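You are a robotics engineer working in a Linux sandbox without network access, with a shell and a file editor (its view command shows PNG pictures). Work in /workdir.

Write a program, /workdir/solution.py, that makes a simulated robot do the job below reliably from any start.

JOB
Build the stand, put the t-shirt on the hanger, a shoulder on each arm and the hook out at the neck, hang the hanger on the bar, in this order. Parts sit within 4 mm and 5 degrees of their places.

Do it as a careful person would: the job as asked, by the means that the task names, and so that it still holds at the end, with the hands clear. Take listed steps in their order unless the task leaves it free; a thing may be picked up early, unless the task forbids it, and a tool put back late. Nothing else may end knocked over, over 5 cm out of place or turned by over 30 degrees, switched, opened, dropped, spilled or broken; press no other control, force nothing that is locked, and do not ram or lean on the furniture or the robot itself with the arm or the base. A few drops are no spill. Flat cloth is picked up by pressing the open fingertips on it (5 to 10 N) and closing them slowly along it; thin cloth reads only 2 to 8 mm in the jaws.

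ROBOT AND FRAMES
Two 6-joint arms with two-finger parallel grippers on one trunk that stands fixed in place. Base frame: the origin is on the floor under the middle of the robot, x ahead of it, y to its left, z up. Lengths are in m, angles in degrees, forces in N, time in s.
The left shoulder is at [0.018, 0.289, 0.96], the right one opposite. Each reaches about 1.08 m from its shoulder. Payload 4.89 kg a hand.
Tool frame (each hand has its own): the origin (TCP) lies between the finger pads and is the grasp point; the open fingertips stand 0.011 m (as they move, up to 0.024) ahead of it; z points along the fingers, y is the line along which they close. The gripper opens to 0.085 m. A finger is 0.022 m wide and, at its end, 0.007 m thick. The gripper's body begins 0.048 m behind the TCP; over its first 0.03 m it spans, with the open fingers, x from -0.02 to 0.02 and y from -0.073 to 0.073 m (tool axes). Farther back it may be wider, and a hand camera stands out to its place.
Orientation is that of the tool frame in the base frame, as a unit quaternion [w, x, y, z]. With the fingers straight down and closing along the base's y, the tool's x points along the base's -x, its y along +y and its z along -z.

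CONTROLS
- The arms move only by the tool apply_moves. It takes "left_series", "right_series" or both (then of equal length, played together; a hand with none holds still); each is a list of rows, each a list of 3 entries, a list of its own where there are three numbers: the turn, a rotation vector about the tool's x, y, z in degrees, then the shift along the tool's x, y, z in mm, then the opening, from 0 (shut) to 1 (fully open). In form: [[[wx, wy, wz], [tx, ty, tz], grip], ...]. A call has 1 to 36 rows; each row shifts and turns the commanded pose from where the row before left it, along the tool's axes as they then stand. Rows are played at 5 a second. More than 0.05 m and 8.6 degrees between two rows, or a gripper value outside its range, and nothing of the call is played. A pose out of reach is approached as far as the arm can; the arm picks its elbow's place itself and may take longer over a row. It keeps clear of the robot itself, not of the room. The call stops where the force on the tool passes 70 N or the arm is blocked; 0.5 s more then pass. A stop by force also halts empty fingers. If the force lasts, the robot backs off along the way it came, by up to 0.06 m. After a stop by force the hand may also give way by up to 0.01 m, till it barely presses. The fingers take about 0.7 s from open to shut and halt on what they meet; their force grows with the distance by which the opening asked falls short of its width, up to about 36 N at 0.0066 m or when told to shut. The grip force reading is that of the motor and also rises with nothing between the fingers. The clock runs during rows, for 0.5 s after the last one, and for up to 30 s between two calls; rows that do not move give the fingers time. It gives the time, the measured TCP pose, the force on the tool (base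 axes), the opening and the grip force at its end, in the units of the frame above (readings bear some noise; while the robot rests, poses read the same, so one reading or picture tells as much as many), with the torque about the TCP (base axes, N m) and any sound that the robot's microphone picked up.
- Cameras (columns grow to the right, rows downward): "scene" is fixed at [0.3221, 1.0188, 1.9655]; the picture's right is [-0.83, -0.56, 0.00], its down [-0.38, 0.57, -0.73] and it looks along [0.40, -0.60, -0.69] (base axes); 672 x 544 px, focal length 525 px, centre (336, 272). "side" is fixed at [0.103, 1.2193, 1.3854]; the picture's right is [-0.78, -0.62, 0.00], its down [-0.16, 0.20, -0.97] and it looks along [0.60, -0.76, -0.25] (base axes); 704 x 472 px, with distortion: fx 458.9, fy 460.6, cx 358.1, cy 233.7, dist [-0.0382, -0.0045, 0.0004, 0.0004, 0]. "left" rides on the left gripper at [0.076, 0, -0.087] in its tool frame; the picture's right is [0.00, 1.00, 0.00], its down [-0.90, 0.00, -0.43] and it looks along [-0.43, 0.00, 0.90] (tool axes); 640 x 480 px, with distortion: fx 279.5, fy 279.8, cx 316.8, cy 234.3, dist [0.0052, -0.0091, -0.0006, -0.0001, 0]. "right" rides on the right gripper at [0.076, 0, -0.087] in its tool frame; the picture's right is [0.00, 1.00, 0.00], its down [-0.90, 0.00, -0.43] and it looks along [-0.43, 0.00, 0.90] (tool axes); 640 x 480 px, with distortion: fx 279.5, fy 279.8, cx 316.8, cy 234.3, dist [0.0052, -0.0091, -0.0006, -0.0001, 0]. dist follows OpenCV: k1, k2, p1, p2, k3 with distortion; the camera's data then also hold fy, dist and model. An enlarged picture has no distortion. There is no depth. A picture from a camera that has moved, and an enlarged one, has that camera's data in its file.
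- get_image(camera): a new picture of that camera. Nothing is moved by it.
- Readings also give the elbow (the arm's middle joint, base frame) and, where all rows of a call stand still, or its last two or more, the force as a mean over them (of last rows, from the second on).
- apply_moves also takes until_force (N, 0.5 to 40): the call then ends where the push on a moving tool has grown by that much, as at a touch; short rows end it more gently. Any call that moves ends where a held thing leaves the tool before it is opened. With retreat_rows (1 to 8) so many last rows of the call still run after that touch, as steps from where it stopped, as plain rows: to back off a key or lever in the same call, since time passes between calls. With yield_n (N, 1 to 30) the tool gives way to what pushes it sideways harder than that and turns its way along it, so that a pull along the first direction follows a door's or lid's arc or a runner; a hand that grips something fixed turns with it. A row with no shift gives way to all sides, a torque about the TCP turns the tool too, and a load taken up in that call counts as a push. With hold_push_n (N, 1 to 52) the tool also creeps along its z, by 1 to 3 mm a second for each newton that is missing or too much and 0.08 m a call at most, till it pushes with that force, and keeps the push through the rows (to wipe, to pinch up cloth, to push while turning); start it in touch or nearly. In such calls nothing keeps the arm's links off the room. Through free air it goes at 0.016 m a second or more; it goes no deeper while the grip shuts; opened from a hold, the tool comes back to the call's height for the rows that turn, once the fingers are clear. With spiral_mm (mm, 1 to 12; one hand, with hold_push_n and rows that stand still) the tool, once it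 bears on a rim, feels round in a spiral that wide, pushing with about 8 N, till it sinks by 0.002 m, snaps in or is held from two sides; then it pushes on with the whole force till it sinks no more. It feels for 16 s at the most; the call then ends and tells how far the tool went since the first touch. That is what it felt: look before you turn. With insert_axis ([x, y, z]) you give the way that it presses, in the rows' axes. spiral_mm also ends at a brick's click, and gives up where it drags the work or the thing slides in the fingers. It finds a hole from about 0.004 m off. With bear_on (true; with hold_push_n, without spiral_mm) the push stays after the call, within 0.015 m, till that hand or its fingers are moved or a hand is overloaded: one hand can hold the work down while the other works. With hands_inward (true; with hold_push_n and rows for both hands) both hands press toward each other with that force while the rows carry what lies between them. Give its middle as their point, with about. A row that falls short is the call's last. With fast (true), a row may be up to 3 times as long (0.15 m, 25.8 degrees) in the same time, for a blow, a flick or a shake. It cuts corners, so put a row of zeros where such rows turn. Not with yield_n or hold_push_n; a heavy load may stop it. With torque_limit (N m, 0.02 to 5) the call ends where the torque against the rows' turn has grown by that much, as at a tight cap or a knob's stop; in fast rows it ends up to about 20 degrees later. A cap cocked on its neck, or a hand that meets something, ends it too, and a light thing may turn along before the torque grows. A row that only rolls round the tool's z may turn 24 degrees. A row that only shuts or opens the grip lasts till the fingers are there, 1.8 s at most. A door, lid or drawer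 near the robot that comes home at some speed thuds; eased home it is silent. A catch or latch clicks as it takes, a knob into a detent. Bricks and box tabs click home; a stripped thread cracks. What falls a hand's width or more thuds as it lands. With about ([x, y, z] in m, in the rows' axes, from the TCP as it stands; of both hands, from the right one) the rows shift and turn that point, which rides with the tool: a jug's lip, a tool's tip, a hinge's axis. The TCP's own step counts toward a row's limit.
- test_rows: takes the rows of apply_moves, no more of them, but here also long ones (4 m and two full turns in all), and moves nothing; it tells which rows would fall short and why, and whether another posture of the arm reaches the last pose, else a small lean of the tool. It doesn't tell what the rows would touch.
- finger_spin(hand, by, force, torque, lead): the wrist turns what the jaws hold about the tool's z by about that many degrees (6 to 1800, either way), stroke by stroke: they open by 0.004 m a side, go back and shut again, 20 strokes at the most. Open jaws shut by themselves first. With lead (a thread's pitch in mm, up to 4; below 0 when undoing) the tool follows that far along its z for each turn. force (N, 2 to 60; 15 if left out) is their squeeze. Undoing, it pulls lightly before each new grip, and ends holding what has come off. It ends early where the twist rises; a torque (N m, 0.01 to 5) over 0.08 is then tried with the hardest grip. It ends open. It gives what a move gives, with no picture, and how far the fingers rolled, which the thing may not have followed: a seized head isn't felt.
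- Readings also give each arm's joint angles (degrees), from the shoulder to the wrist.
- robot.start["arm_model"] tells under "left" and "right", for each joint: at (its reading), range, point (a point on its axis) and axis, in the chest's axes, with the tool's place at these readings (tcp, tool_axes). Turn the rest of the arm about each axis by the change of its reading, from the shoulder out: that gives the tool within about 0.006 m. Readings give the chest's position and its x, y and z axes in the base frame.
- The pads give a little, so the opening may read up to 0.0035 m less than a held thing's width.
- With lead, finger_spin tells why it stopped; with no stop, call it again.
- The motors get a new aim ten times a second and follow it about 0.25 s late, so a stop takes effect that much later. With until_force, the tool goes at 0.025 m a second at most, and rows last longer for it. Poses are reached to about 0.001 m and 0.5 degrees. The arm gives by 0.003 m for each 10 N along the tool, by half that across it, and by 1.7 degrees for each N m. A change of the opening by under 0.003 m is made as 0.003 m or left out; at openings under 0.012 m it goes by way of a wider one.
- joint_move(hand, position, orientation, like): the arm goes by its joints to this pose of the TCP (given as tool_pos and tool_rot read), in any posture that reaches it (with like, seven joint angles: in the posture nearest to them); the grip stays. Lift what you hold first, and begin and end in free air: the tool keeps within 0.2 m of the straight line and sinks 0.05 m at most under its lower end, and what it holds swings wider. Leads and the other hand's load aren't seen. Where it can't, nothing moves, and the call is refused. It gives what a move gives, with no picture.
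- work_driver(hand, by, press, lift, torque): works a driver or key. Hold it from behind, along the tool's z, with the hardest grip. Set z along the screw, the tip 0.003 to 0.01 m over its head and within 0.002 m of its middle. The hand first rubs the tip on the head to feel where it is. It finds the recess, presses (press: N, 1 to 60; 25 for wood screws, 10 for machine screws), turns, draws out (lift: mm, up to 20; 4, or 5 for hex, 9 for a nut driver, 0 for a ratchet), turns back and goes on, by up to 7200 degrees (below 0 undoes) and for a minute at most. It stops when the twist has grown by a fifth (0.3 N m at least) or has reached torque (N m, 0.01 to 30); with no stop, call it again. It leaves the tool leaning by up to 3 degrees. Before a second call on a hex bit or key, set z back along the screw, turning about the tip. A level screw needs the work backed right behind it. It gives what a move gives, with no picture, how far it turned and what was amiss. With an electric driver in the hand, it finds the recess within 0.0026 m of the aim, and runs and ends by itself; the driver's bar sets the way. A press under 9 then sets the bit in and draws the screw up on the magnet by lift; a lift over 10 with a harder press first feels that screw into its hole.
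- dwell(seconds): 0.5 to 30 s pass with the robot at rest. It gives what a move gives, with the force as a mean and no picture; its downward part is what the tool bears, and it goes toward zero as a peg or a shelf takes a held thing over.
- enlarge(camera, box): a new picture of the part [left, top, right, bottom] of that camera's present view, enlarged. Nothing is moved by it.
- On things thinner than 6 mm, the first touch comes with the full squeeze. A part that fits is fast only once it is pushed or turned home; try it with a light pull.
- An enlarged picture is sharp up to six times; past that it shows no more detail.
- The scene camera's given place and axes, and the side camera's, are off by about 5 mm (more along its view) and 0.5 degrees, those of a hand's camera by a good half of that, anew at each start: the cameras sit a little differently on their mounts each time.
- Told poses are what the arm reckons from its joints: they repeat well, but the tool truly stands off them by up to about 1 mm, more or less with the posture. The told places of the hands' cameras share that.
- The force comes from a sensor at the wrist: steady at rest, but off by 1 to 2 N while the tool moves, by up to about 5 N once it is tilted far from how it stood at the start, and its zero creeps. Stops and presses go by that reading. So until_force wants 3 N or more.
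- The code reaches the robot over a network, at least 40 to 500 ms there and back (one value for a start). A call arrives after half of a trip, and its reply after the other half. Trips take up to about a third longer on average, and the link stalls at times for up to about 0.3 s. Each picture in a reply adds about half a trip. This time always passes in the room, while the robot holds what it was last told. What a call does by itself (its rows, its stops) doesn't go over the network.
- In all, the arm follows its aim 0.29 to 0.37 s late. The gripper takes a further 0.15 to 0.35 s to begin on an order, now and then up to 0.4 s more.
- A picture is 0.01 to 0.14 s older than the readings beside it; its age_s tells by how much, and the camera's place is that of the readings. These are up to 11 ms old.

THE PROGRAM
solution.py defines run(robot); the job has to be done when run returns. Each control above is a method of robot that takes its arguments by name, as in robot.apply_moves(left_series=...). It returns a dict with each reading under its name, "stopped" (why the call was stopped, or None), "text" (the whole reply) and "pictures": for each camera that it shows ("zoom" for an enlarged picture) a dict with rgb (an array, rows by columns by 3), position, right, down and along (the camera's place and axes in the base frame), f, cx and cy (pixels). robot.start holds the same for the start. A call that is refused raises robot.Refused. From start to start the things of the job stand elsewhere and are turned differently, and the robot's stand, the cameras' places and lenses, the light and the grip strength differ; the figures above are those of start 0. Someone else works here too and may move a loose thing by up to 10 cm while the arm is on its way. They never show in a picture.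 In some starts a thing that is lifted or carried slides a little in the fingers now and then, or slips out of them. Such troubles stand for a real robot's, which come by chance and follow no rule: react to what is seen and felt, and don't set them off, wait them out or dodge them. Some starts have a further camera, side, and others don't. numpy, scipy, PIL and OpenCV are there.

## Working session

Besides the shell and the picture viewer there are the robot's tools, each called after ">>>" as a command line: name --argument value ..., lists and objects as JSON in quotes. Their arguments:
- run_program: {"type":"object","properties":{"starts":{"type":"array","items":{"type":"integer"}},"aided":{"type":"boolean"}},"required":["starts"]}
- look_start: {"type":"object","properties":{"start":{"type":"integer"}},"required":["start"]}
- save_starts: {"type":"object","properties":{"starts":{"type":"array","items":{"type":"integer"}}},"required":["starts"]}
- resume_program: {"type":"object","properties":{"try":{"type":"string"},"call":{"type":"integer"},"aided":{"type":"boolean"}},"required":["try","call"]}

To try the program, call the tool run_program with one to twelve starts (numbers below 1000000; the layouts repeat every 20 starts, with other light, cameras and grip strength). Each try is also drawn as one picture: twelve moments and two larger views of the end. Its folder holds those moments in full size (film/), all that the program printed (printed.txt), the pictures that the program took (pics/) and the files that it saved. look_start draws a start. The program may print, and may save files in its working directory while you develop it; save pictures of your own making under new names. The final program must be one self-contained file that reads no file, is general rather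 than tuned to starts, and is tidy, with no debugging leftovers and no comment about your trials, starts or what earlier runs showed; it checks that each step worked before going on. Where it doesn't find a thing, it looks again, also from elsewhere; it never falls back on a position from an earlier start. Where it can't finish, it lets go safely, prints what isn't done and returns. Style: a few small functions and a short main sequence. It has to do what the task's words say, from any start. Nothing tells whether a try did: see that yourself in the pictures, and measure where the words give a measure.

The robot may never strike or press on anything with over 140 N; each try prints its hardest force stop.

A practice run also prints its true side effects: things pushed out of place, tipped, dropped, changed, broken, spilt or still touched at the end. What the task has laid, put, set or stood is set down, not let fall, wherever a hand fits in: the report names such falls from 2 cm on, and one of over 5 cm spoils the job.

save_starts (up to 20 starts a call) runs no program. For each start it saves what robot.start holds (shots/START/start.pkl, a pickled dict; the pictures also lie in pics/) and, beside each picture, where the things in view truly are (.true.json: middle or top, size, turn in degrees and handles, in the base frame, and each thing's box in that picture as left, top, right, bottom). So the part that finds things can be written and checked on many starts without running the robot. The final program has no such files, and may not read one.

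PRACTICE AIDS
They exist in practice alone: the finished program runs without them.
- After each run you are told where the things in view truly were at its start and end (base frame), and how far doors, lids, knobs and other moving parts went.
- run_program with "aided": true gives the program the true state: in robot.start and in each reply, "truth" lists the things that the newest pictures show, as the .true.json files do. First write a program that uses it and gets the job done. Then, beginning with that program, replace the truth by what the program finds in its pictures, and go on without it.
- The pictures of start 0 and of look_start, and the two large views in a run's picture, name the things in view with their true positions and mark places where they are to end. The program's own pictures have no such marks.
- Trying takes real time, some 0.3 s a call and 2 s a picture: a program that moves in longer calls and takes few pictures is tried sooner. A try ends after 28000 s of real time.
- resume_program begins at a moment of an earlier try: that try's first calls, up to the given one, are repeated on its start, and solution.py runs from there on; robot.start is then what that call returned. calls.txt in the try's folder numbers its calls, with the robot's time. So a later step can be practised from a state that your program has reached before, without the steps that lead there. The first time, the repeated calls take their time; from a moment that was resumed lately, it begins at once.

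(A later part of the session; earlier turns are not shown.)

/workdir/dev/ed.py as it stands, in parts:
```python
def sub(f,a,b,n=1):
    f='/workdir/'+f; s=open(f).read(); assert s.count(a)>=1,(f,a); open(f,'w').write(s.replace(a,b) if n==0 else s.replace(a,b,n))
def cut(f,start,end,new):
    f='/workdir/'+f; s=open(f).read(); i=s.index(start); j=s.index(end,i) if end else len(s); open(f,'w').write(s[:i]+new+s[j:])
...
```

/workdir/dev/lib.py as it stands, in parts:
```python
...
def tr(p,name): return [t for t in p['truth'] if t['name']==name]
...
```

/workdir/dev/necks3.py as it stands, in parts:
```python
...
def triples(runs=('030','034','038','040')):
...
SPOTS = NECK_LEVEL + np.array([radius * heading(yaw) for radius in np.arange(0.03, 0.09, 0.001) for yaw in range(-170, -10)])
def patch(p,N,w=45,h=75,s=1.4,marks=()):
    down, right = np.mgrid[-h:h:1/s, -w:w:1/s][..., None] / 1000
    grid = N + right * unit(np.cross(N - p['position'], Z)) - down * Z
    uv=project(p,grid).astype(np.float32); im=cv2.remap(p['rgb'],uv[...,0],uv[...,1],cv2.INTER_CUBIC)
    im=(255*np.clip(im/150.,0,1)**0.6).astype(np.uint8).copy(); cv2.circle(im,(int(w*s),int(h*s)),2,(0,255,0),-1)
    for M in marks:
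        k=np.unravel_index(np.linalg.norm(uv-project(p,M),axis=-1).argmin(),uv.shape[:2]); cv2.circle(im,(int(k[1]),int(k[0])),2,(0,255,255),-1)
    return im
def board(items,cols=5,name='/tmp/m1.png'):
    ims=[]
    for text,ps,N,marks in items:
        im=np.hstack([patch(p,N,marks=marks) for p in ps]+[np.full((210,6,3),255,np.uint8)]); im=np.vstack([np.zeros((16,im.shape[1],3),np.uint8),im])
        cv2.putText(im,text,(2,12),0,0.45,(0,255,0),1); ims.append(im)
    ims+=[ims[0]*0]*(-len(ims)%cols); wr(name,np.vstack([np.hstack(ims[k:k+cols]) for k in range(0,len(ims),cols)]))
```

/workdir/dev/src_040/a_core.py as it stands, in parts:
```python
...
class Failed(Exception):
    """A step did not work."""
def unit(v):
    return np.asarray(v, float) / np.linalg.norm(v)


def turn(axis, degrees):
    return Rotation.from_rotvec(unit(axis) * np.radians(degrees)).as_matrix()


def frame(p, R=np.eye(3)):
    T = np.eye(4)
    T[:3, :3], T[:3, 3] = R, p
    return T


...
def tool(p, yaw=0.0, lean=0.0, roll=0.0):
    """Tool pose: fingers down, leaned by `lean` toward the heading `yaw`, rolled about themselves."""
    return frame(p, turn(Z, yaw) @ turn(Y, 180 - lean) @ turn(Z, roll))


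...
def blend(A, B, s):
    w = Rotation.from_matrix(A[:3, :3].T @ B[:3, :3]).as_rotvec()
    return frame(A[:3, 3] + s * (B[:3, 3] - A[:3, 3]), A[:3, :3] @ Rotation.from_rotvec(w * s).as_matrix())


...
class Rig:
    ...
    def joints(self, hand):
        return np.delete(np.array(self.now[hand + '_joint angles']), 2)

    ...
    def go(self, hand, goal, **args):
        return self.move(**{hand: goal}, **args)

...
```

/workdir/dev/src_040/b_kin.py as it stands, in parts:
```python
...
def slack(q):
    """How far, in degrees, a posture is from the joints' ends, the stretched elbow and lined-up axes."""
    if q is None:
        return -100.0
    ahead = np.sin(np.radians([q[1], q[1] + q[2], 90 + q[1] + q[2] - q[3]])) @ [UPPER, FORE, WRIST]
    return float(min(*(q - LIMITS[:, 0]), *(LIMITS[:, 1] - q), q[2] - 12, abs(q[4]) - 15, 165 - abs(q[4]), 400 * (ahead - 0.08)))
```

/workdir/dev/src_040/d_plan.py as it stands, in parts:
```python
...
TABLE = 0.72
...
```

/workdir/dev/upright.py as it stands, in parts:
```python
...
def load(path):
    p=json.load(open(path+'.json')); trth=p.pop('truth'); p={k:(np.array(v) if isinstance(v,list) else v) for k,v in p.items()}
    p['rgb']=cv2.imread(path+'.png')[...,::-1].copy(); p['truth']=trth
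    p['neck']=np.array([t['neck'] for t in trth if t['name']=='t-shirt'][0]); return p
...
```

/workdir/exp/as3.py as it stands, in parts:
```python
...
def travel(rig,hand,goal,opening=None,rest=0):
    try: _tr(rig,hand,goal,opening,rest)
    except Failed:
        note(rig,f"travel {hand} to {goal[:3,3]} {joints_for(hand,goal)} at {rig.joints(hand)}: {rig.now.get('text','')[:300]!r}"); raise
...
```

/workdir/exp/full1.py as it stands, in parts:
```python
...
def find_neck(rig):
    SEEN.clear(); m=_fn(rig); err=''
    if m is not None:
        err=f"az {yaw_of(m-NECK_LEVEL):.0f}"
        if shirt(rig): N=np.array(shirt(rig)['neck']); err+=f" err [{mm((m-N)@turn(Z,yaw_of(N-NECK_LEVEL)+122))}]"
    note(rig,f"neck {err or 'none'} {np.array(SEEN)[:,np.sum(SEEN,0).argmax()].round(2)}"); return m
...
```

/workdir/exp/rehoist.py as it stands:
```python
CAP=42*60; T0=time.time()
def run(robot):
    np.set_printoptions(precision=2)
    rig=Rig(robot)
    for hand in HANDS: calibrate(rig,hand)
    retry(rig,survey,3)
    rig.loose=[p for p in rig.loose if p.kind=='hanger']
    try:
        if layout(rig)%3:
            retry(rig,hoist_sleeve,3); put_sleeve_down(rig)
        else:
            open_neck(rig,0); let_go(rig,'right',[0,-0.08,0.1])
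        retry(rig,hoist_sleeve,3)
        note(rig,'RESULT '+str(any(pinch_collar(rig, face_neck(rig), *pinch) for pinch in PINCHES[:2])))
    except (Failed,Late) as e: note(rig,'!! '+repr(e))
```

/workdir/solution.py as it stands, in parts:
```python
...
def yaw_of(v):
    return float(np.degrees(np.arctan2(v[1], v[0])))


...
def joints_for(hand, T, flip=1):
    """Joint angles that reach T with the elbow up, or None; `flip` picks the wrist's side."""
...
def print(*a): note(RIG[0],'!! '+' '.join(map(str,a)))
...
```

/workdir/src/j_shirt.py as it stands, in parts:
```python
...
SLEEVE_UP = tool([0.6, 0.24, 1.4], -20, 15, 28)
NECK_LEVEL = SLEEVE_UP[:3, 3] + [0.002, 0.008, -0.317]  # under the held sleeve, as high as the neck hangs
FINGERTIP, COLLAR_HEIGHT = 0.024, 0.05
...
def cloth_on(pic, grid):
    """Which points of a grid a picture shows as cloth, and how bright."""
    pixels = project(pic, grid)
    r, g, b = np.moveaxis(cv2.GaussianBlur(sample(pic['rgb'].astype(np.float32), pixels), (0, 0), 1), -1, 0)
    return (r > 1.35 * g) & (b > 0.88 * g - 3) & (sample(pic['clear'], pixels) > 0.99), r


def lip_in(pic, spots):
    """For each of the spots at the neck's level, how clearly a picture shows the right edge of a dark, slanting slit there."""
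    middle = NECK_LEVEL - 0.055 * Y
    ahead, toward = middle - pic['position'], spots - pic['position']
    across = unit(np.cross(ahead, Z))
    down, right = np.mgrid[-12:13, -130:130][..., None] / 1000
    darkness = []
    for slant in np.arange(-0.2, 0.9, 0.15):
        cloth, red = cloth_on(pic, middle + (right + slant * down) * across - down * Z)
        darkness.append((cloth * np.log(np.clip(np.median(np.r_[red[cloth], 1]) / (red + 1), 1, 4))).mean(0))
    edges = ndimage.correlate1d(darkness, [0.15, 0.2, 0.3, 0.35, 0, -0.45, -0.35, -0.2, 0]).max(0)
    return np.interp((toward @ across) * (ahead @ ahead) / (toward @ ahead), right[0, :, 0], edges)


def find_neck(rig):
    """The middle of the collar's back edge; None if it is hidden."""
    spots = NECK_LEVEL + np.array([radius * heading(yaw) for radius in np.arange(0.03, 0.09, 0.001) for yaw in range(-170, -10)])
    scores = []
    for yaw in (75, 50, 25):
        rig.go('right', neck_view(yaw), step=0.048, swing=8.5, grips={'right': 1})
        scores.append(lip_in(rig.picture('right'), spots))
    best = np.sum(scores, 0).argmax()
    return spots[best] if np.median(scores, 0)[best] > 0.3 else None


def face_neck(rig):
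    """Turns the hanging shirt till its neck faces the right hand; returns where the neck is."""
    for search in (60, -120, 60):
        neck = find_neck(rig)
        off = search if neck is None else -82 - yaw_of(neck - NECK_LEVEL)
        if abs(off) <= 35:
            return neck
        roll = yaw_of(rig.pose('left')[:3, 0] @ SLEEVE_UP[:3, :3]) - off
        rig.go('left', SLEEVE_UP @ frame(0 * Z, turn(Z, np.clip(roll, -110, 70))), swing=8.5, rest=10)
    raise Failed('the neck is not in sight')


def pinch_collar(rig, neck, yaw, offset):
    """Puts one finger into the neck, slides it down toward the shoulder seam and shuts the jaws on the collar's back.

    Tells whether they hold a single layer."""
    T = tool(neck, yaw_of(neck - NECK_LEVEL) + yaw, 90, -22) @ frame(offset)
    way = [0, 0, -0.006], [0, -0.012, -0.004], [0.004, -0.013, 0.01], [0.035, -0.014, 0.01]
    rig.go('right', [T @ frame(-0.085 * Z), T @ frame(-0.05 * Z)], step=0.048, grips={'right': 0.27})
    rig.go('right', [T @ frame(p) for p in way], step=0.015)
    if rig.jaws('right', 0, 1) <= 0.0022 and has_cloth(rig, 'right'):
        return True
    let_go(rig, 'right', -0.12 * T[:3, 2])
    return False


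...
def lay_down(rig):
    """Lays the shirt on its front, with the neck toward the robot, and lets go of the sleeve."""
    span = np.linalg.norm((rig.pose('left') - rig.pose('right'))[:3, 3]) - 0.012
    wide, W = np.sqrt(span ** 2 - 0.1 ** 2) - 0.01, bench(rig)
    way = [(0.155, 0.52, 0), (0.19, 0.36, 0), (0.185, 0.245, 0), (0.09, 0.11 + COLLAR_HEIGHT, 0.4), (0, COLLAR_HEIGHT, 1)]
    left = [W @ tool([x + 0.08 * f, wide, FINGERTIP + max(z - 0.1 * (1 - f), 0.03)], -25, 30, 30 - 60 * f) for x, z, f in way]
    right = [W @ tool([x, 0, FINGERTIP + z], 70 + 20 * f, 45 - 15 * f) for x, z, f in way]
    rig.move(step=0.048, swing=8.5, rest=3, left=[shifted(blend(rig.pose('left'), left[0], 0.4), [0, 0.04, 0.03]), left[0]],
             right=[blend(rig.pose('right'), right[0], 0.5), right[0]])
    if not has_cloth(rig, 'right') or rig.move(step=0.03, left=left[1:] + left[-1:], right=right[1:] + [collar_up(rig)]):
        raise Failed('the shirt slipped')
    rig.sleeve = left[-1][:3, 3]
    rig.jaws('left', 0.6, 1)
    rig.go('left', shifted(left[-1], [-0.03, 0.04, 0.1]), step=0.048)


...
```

```bash
cd /workdir; python3 - <<'E'
exec(open('dev/lib.py').read())
for s in (267,268,270,271):
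    f=glob.glob(f'runs/043_start{s}/*put_sleeve_down_far.json')[0]; d=json.load(open(f)); T=np.array(d['tools'][0]); print(T[:3,3],yaw_of(-T[:3,0]),joints_for('left',T), np.array(d['tools'][1])[:3,3])
E
sed -n '/^def put_sleeve_down/,/^def neck_view/p' solution.py; grep -n "stop" runs/043_start267/log.txt | head; grep -h -B1 put_sleeve_down runs/040_start360/log.txt | head -3 | cut -c1-100
```

```text
[0.6658 0.2574 1.3667] -116.41859192101346 None [0.569  0.068  1.1145]
[0.6645 0.2576 1.3657] -118.92941162328671 [   2.0577   37.8573    0.1743   39.8463   88.4396 -116.8353] [0.5664 0.0681 1.1137]
[0.6657 0.2561 1.37  ] -111.08555806539833 [   1.6742   36.9903    1.3857   41.047    87.126  -109.289 ] [0.5689 0.0677 1.1152]
[0.6639 0.2581 1.3661] -119.1867684146871 [   1.9716   36.0848    3.7208   41.6762   88.3359 -117.1748] [0.5695 0.0681 1.116 ]
def put_sleeve_down(rig):
    """Lets the hanging shirt down on its front and draws the sleeve out to the left, where it can be taken anew."""
    x = bench(rig)[0, 3]
    way = [SLEEVE_UP, tool([x + 0.08, 0.26, 1.36], -130), tool([x + 0.12, 0.36, 0.95], -135), tool([x + 0.06, 0.62, TABLE + 0.035], -120)]
    rig.go('left', way, step=0.048, swing=8.5)
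    rig.sleeve = way[-1][:3, 3]
    let_go(rig, 'left', 0.1 * Z)


def neck_view(yaw):
[03:54:45 t=918.1] neck none [0.15 0.59 1.  ] 
[04:01:02 t=934.7] put_sleeve_down gaps 0.0219 0.0852 neckR [None] 
--
```

```bash
cd /workdir; cat > /tmp/n1.py <<'E'
exec(open('dev/necks3.py').read())
T=triples(('030','034','038','040','043')); data=[]
for name,ps in T:
    sc=np.array([lip_in(p,SPOTS) for p in ps]); b=sc.sum(0).argmax(); N=SPOTS[b]
    t=[tr(p,'t-shirt') for p in ps if p['truth']]; t=[x[0] for x in t if x]
    if t: L=np.array(t[-1]['neck'])
    elif '360' in name[:8] and name[-2:] not in ('.0','.2'): L=None
    else: L=N
    data.append((name,[{k:v for k,v in p.items() if k!='truth'} for p in ps],L))
pickle.dump(data,open('/tmp/necks.pkl','wb')); print(len(data))
items=[]
for name,ps,L in data:
    if name[:3]=='043' and name[4:7] in('269','272','275','278','273','274'):
        sc=np.array([lip_in(p,SPOTS) for p in ps]); b=sc.sum(0).argmax(); N=SPOTS[b]
        items.append((f"{name[4:]} az{yaw_of(N-NECK_LEVEL):.0f} true{yaw_of(L-NECK_LEVEL):.0f},{(L-NECK_LEVEL)[2]*1000:.0f} {sc[:,b].round(2)}",ps,N,[L]))
board(items)
E
python3 /tmp/n1.py
```

```text
128
```

View /tmp/m1.png

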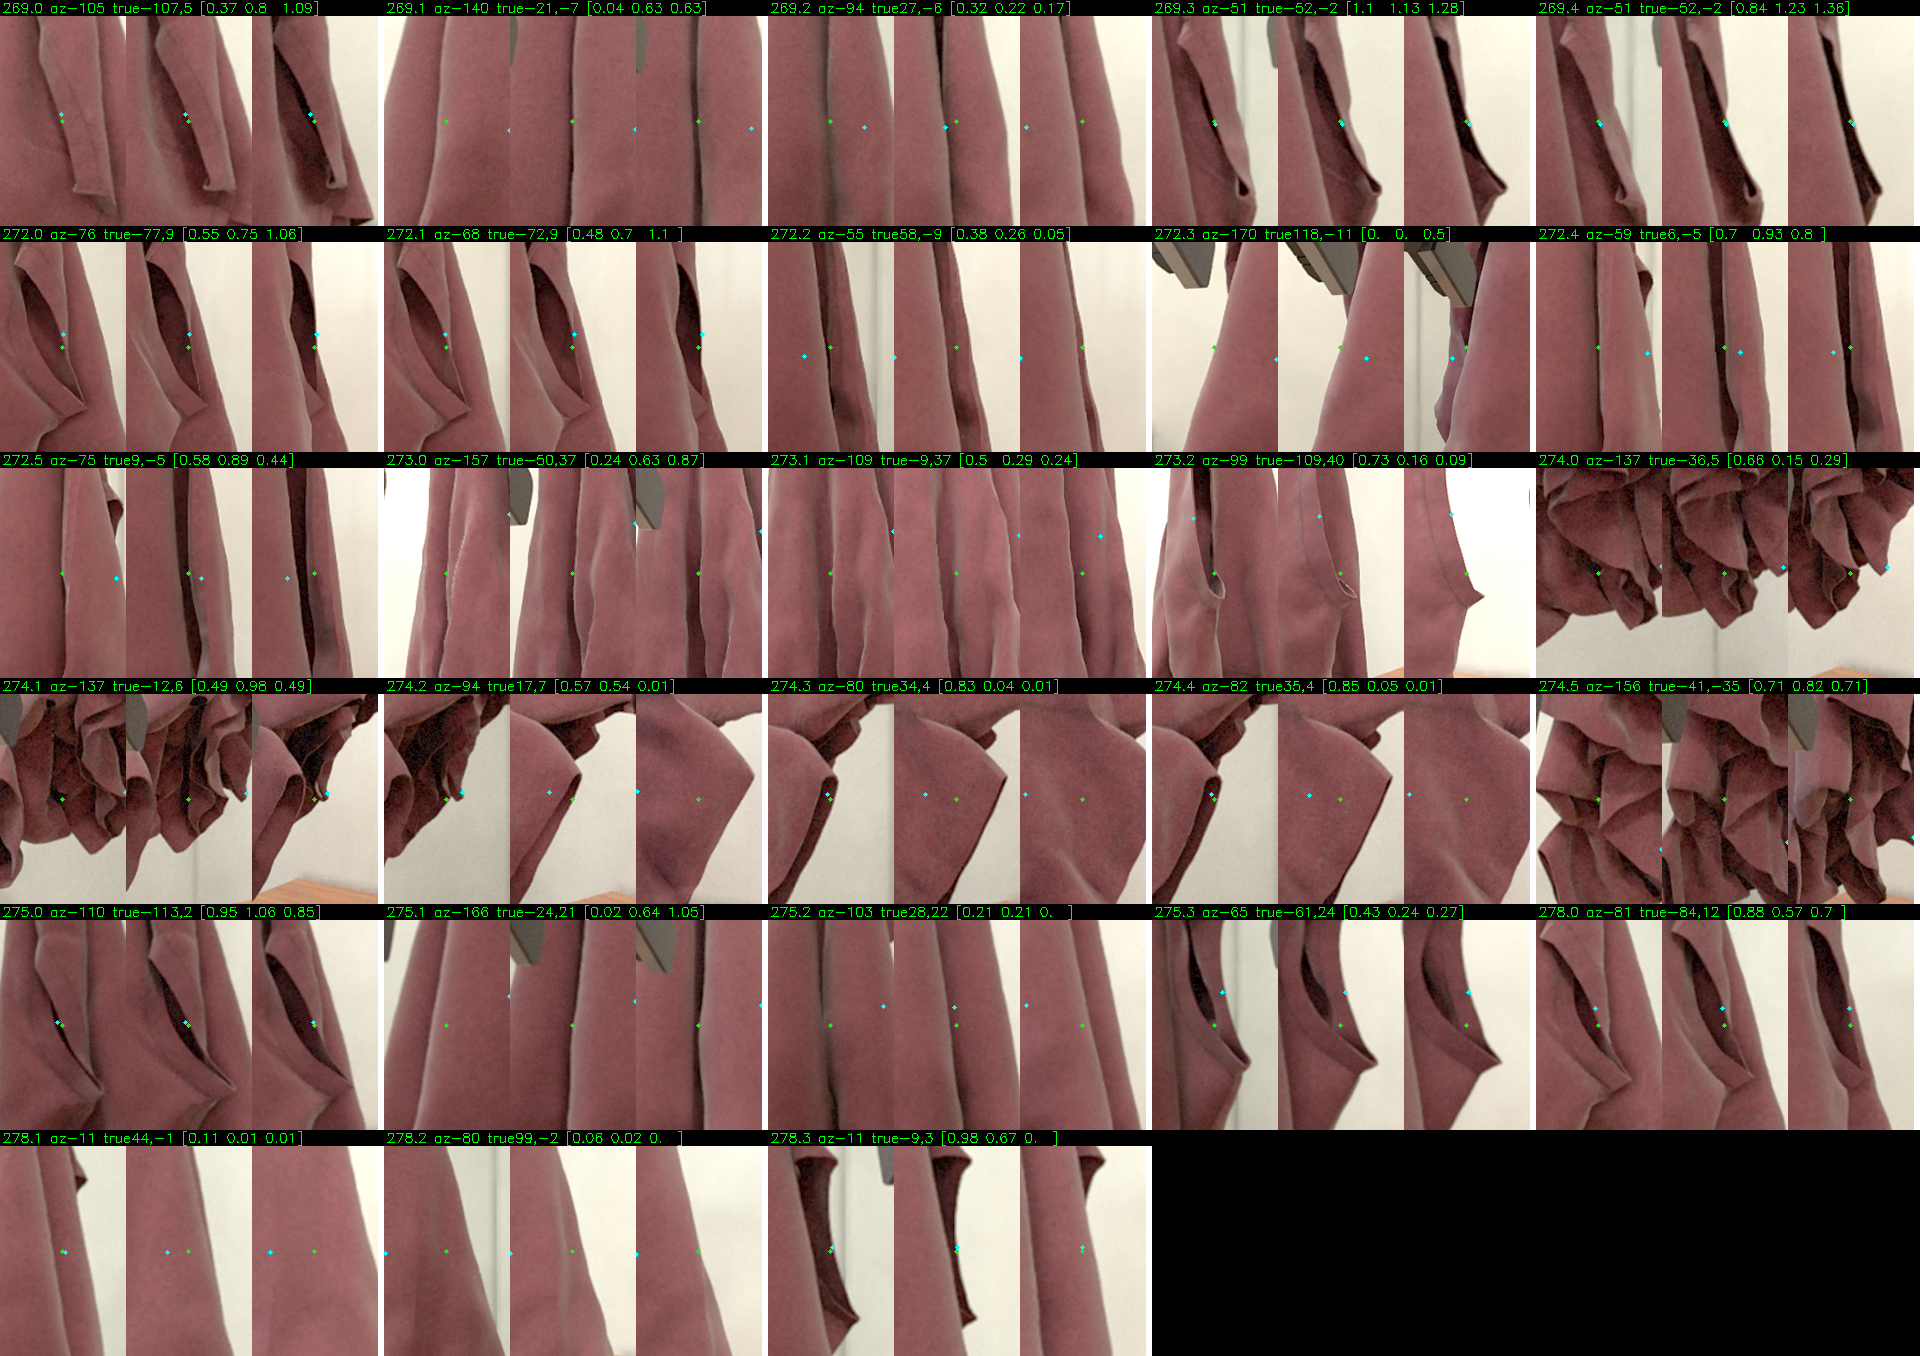

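```bash
cd /workdir; cat > /tmp/n2.py <<'E'
exec(open('dev/necks3.py').read())
data=[d for d in pickle.load(open('/tmp/necks.pkl','rb')) if '274' not in d[0]]
def lip2(pic, spots, h=12, lo=-0.2, sub=0, rel=False, level=0.075):
    middle = NECK_LEVEL - 0.055 * Y
    ahead, toward = middle - pic['position'], spots - pic['position']
    across = unit(np.cross(ahead, Z))
    down, right = np.mgrid[-h:h+1, -130:130][..., None] / 1000
    def edges(slants,dn=0):
        darkness = []
        for slant in slants:
            cloth, red = cloth_on(pic, middle + (right*(1+rel*(down+dn)/0.33) + slant * down) * across - (down+dn) * Z)
            darkness.append((cloth * np.log(np.clip(np.median(np.r_[red[cloth], 1]) / (red + 1), 1, 4))).mean(0))
        return ndimage.correlate1d(darkness, [0.15, 0.2, 0.3, 0.35, 0, -0.45, -0.35, -0.2, 0]).max(0)
    e=edges(np.arange(lo, 0.9, 0.15 if h<=12 else 0.1))
    if sub>0: e=e-sub*ndimage.maximum_filter1d(edges([-0.1,0,0.1],level),9)
    if sub<0: e=e+sub*ndimage.maximum_filter1d(edges(np.arange(-0.2,lo-0.1,0.1)),5)
    return np.interp((toward @ across) * (ahead @ ahead) / (toward @ ahead), right[0, :, 0], e)
def test(**kw):
    tp=[];fp=[];miss=[];alt=[];errs=[]
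    for name,ps,L in data:
        sc=np.array([lip2(p,SPOTS,**kw) for p in ps]); b=sc.sum(0).argmax(); N=SPOTS[b]; m=np.median(sc[:,b])
        if L is None: alt.append(m); continue
        e=np.linalg.norm((N-L)[:2]); az=yaw_of(L-NECK_LEVEL); vis=-125<az<-40 and abs(L[2]-N[2])<0.016
        if e>0.025: fp.append(m)
        if vis:
            if e<0.011: tp.append(m); errs.append(e)
            else: miss.append((name[4:],round(e*1000),round(m,2)))
    print(kw,'\n  TP',len(tp),np.sort(tp)[:8].round(2),f'err {np.mean(errs)*1000:.1f}','FP',np.sort(fp)[::-1][:8].round(2),'alt',np.sort(alt)[::-1][:3].round(2),'miss',miss)
for kw in eval(sys.argv[1]): test(**kw)
E
python3 /tmp/n2.py "[{},dict(lo=0.25),dict(lo=0.2,h=20),dict(rel=True,sub=1),dict(rel=True,sub=1,level=-0.075),dict(rel=True,lo=0.1,h=20),dict(lo=0.2,h=20,sub=-0.5),dict(lo=0.25,sub=-0.5)]"
```

```text
{} 
  TP 50 [0.42 0.49 0.51 0.51 0.54 0.65 0.7  0.7 ] err 0.9 FP [1.05 0.91 0.86 0.8  0.75 0.64 0.63 0.63] alt [0.95 0.8  0.73] miss []
{'lo': 0.25} 
  TP 50 [0.42 0.48 0.51 0.53 0.54 0.54 0.7  0.7 ] err 1.1 FP [0.86 0.75 0.66 0.59 0.58 0.56 0.49 0.38] alt [0.54 0.49 0.47] miss []
{'lo': 0.2, 'h': 20} 
  TP 50 [0.42 0.48 0.52 0.57 0.57 0.62 0.66 0.69] err 1.2 FP [0.77 0.6  0.58 0.56 0.49 0.46 0.4  0.37] alt [0.48 0.35 0.34] miss []
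{'rel': True, 'sub': 1} 
  TP 50 [0.37 0.4  0.52 0.52 0.53 0.58 0.62 0.63] err 1.2 FP [0.86 0.82 0.77 0.76 0.67 0.66 0.58 0.54] alt [0.75 0.55 0.54] miss []
{'rel': True, 'sub': 1, 'level': -0.075} 
  TP 50 [0.42 0.48 0.51 0.53 0.53 0.61 0.68 0.69] err 0.9 FP [0.95 0.85 0.76 0.67 0.6  0.54 0.53 0.5 ] alt [0.79 0.72 0.54] miss []
{'rel': True, 'lo': 0.1, 'h': 20} 
  TP 50 [0.42 0.49 0.53 0.53 0.55 0.62 0.7  0.7 ] err 1.2 FP [0.97 0.8  0.79 0.64 0.63 0.62 0.59 0.58] alt [0.59 0.57 0.56] miss []
{'lo': 0.2, 'h': 20, 'sub': -0.5} 
  TP 49 [0.26 0.32 0.32 0.33 0.36 0.38 0.4  0.41] err 1.2 FP [0.51 0.49 0.32 0.28 0.24 0.23 0.18 0.18] alt [0.24 0.2  0.19] miss [('331.1', 17, np.float64(0.18))]
{'lo': 0.25, 'sub': -0.5} 
  TP 50 [0.21 0.24 0.26 0.27 0.27 0.28 0.33 0.35] err 1.2 FP [0.57 0.54 0.26 0.2  0.19 0.18 0.18 0.17] alt [0.26 0.25 0.18] miss []
```

```bash
cd /workdir; sed -i 's/right\*(1+rel\*(down+dn)\/0.33)/right+(right-0.055*across[1])*rel*(down+dn)\/0.33/; s/if e>0.025: fp.append(m)/if e>0.025 and abs(L[2]-N[2])<0.04: fp.append((round(float(m),2),name[4:]))/; s/np.sort(fp)\[::-1\]\[:8\].round(2)/sorted(fp)[::-1][:5]/' /tmp/n2.py; python3 /tmp/n2.py "[dict(lo=0.2,h=20),dict(lo=0.25,h=25),dict(rel=True,sub=1),dict(rel=True,sub=1,level=0.06),dict(rel=True,sub=1,level=-0.075),dict(rel=True,lo=0.15,h=20),dict(lo=0.2,h=20,sub=-0.5),dict(lo=0.25,h=20,sub=-0.5),dict(lo=0.3,h=20,sub=-0.3),dict(lo=0.3,h=20)]"
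```

```text
{'lo': 0.2, 'h': 20} 
  TP 50 [0.42 0.48 0.52 0.57 0.57 0.62 0.66 0.69] err 1.2 FP [(0.56, '272.4'), (0.49, '272.5'), (0.31, '273.0'), (0.22, '273.1'), (0.21, '269.2')] alt [0.48 0.35 0.34] miss []
{'lo': 0.25, 'h': 25} 
  TP 50 [0.36 0.41 0.45 0.47 0.5  0.54 0.55 0.57] err 1.4 FP [(0.42, '272.4'), (0.41, '272.5'), (0.29, '273.0'), (0.2, '273.1'), (0.19, '272.2')] alt [0.37 0.33 0.3 ] miss []
{'rel': True, 'sub': 1} 
  TP 50 [0.36 0.38 0.4  0.49 0.53 0.53 0.63 0.65] err 1.1 FP [(0.54, '272.4'), (0.51, '272.5'), (0.5, '273.0'), (0.2, '272.2'), (0.14, '275.1')] alt [0.95 0.71 0.65] miss []
{'rel': True, 'sub': 1, 'level': 0.06} 
  TP 50 [0.3  0.33 0.48 0.49 0.5  0.51 0.56 0.59] err 1.1 FP [(0.33, '273.0'), (0.31, '272.4'), (0.12, '273.1'), (0.08, '272.5'), (0.04, '269.2')] alt [0.86 0.7  0.63] miss []
{'rel': True, 'sub': 1, 'level': -0.075} 
  TP 50 [0.41 0.48 0.48 0.49 0.51 0.62 0.66 0.67] err 0.9 FP [(0.77, '272.4'), (0.69, '272.5'), (0.12, '273.1'), (0.12, '273.0'), (0.11, '272.3')] alt [0.89 0.89 0.77] miss []
{'rel': True, 'lo': 0.15, 'h': 20} 
  TP 49 [0.41 0.42 0.48 0.52 0.53 0.57 0.63 0.64] err 1.4 FP [(0.44, '272.5'), (0.42, '273.0'), (0.42, '272.4'), (0.26, '275.1'), (0.21, '273.1')] alt [0.45 0.45 0.42] miss [('331.1', 12, np.float64(0.31))]
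{'lo': 0.2, 'h': 20, 'sub': -0.5} 
  TP 49 [0.26 0.32 0.32 0.33 0.36 0.38 0.4  0.41] err 1.2 FP [(0.28, '272.5'), (0.18, '273.0'), (0.17, '272.4'), (0.15, '269.2'), (0.1, '273.1')] alt [0.24 0.2  0.19] miss [('331.1', 17, np.float64(0.18))]
{'lo': 0.25, 'h': 20, 'sub': -0.5} 
  TP 49 [0.22 0.25 0.28 0.3  0.31 0.32 0.35 0.4 ] err 1.4 FP [(0.17, '273.0'), (0.17, '272.5'), (0.16, '272.4'), (0.14, '278.3'), (0.12, '269.2')] alt [0.2  0.19 0.19] miss [('331.1', 15, np.float64(0.2))]
{'lo': 0.3, 'h': 20, 'sub': -0.3} 
  TP 49 [0.31 0.32 0.36 0.36 0.39 0.4  0.42 0.43] err 1.6 FP [(0.23, '272.4'), (0.21, '272.5'), (0.18, '273.0'), (0.14, '273.1'), (0.11, '272.2')] alt [0.26 0.26 0.21] miss [('331.1', 13, np.float64(0.21))]
{'lo': 0.3, 'h': 20} 
  TP 50 [0.38 0.41 0.42 0.49 0.52 0.53 0.57 0.6 ] err 1.6 FP [(0.43, '272.5'), (0.42, '272.4'), (0.27, '273.0'), (0.2, '273.1'), (0.19, '272.2')] alt [0.42 0.35 0.27] miss []
```

```bash
cd /workdir; python3 - <<'E'
exec(open('dev/ed.py').read()); K='src/k_hanger.py'
sub(J,'''    way = [SLEEVE_UP, tool([x + 0.08, 0.26, 1.36], -130), tool([x + 0.12, 0.36, 0.95], -135), tool([x + 0.06, 0.62, TABLE + 0.035], -120)]
    rig.go('left', way, step=0.048, swing=8.5)
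    rig.sleeve = way[-1][:3, 3]
''','''    rig.sleeve = np.array([x + 0.06, 0.62, TABLE + 0.035])
    travel(rig, 'left', tool([x + 0.11, 0.27, 1.3], -10, 18, 120))
    rig.go('left', [tool([x + 0.13, 0.37, 0.95], -135), tool(rig.sleeve, -120)], step=0.048, swing=8.5)
''')
sub(J,"np.mgrid[-12:13, -130:130]","np.mgrid[-20:21, -130:130]")
sub(J,"np.arange(-0.2, 0.9, 0.15)","np.arange(0.2, 0.9, 0.1)")
sub(J,"[best] > 0.3 ","[best] > 0.33 ")
cut(J,"def face_neck","def pinch_collar",'''def sleeve_roll(rig):
    return joints_for('left', SLEEVE_UP)[5] - rig.joints('left')[5]


def face_neck(rig):
    """Turns the hanging shirt till its neck faces the right hand; returns where the neck is."""
    for look, roll in enumerate((65, 120, -190, -125, -60, 0)):
        if (neck := find_neck(rig)) is not None:
            off = yaw_of(neck - NECK_LEVEL) + 86
            if abs(off) <= 30 + 3 * look:
                return neck
            roll = np.clip(sleeve_roll(rig) + 1.1 * off, -210, 120)
        travel(rig, 'left', SLEEVE_UP @ frame(0 * Z, turn(Z, roll)), rest=10)
    raise Failed('the neck is not in sight')


''')
sub(J,'''    left = [W @ tool([x + 0.08 * f, wide, FINGERTIP + max(z - 0.1 * (1 - f), 0.03)], -25, 30, 30 - 60 * f) for x, z, f in way]
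''','''    roll = sleeve_roll(rig) - np.clip(sleeve_roll(rig), -60, 60)  # so that the sleeve is not twisted far
    left = [W @ tool([x + 0.08 * f, wide, FINGERTIP + max(z - 0.1 * (1 - f), 0.03)], -25, 30, roll + 30 - 60 * f) for x, z, f in way]
''')
exec(open('dev/lib.py').read())
for x in (0.546,0.647):
    way=[SLEEVE_UP@frame(0*Z,turn(Z,120)),SLEEVE_UP@frame(0*Z,turn(Z,-210)),tool([x + 0.11, 0.27, 1.3], -10, 18, 120), tool([x + 0.13, 0.37, 0.95], -135), tool([x + 0.06, 0.62, TABLE + 0.035], -120)]
    way+=[blend(way[2],way[3],s) for s in (0.2,0.4)]
    W=frame([x,0.02,TABLE],turn(Z,-8))
    for roll in (60,-150): way+=[W @ tool([xx + 0.08 * f, 0.29, FINGERTIP + max(z - 0.1 * (1 - f), 0.03)], -25, 30, roll + 30 - 60 * f) for xx,z,f in((0.155,0.52,0),(0,0.05,1))]
    for T in way: q=joints_for('left',T); print(x,q.round(0),round(slack(q)),round(yaw_of(-T[:3,0])))
E
sed -i 's/layout(rig)%3/layout(rig)%2/; s/PINCHES\[:2\]/PINCHES/' exp/rehoist.py; ./build.sh exp/dev.py exp/as3.py exp/full1.py exp/rehoist.py; . /tmp/dry.sh; N=200 dry full 0 1 6 19
```

```text
0.546 [   3.   10.   44.   68.   86. -165.] 10 -167
0.546 [  3.  10.  44.  68.  86. 165.] 10 162
0.546 [   0.    7.   65.   90.   87. -129.] 46 -129
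0.546 [  -8.   20.   95.  115.   90. -143.] 32 -135
0.546 [ -33.   34.  110.  144.   90. -153.] 22 -120
0.546 [  -2.    7.   74.   96.   87. -132.] 43 -130
0.546 [  -3.    8.   82.  101.   87. -135.] 40 -132
0.546 [  -7.   12.   85.  120.   71. -126.] 49 -123
0.546 [ -9.  33. 122. 178.  71. -68.] 42 -67
0.546 [ -7.  12.  85. 120.  71.  84.] 56 84
0.546 [ -9.  33. 122. 178.  71. 142.] 33 147
0.647 [   3.   10.   44.   68.   86. -165.] 10 -167
0.647 [  3.  10.  44.  68.  86. 165.] 10 162
0.647 [   0.   23.   45.   86.   87. -129.] 33 -129
0.647 [  -7.   33.   75.  108.   90. -142.] 33 -135
0.647 [ -29.   42.   93.  135.   90. -149.] 26 -120
0.647 [  -1.   22.   55.   91.   87. -132.] 43 -130
0.647 [  -3.   23.   63.   96.   87. -135.] 40 -132
0.647 [  -6.   26.   65.  116.   72. -125.] 50 -123
0.647 [ -7.  40. 104. 169.  71. -66.] 56 -67
0.647 [ -6.  26.  65. 116.  72.  85.] 53 84
0.647 [ -7.  40. 104. 169.  71. 144.] 31 147
0 ok 90.7 calls 41 cpu 0 H P L H P 
1 ok 78.9 calls 33 cpu 0 H PSD H P 
6 ok 91.1 calls 41 cpu 0 H P L H P 
19 ok 78.9 calls 33 cpu 0 H PSD H P 
```

```bash
cd /workdir && ls && ls src exp dev | head -150 && wc -l src/*.py && cat build.sh && ls runs | tail -15
```

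```text
__pycache__
build.sh
dev
exp
pics
runs
shots
solution.py
src
start0
dev:
barfit.py
barfit2.py
bench.py
brief.sh
clear.py
ed.py
fake.py
fits.py
g.sh
hfit.py
j_shirt_S2.py
j_shirt_planS.py
kin.py
lib.py
m.png
m2.png
mont.py
necks.py
necks3.py
patch.py
percept.py
pl.py
place.py
relocate.py
replay.py
scenes0.png
scenes1.png
shirtlog.py
short.py
show.py
src_018
src_022
src_024
src_025
src_025b
src_026
src_028
src_029
src_030
src_034
src_035
src_038
src_040
t1.py
upright.py
vf.py

exp:
as0.py
as1.py
as2.py
as3.py
common.py
dev.py
drop1.py
full1.py
lean1.py
lean2.py
lean3.py
look1.py
peek.py
r1.py
r247.py
r250.py
rehoist.py
roll1.py
sh1.py
sh10.py
sh11.py
sh12.py
sh13.py
sh14.py
sh15.py
sh16.py
sh17.py
sh18.py
sh2.py
sh3.py
sh4.py
sh5.py
sh6.py
sh7.py
sh8.py
sh9.py
t1.py

src:
a_core.py
b_kin.py
c_cam.py
d_plan.py
e_parts.py
f_see.py
g_find.py
h_hold.py
i_stand.py
j_shirt.py
k_hanger.py
  196 src/a_core.py
   65 src/b_kin.py
   77 src/c_cam.py
  136 src/d_plan.py
   76 src/e_parts.py
  244 src/f_see.py
  191 src/g_find.py
  190 src/h_hold.py
  420 src/i_stand.py
  162 src/j_shirt.py
  329 src/k_hanger.py
 2086 total
#!/bin/bash
# usage: build.sh exp.py  -> solution.py = src/*.py + exp
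cd /workdir; cat src/[a-y]_*.py > solution.py; echo >> solution.py; echo >> solution.py; cat "$@" >> solution.py; python3 -m py_compile solution.py
040_start366
041_start354
042_start354
043_start267
043_start268
043_start269
043_start270
043_start271
043_start272
043_start273
043_start274
043_start275
043_start276
043_start277
043_start278
```

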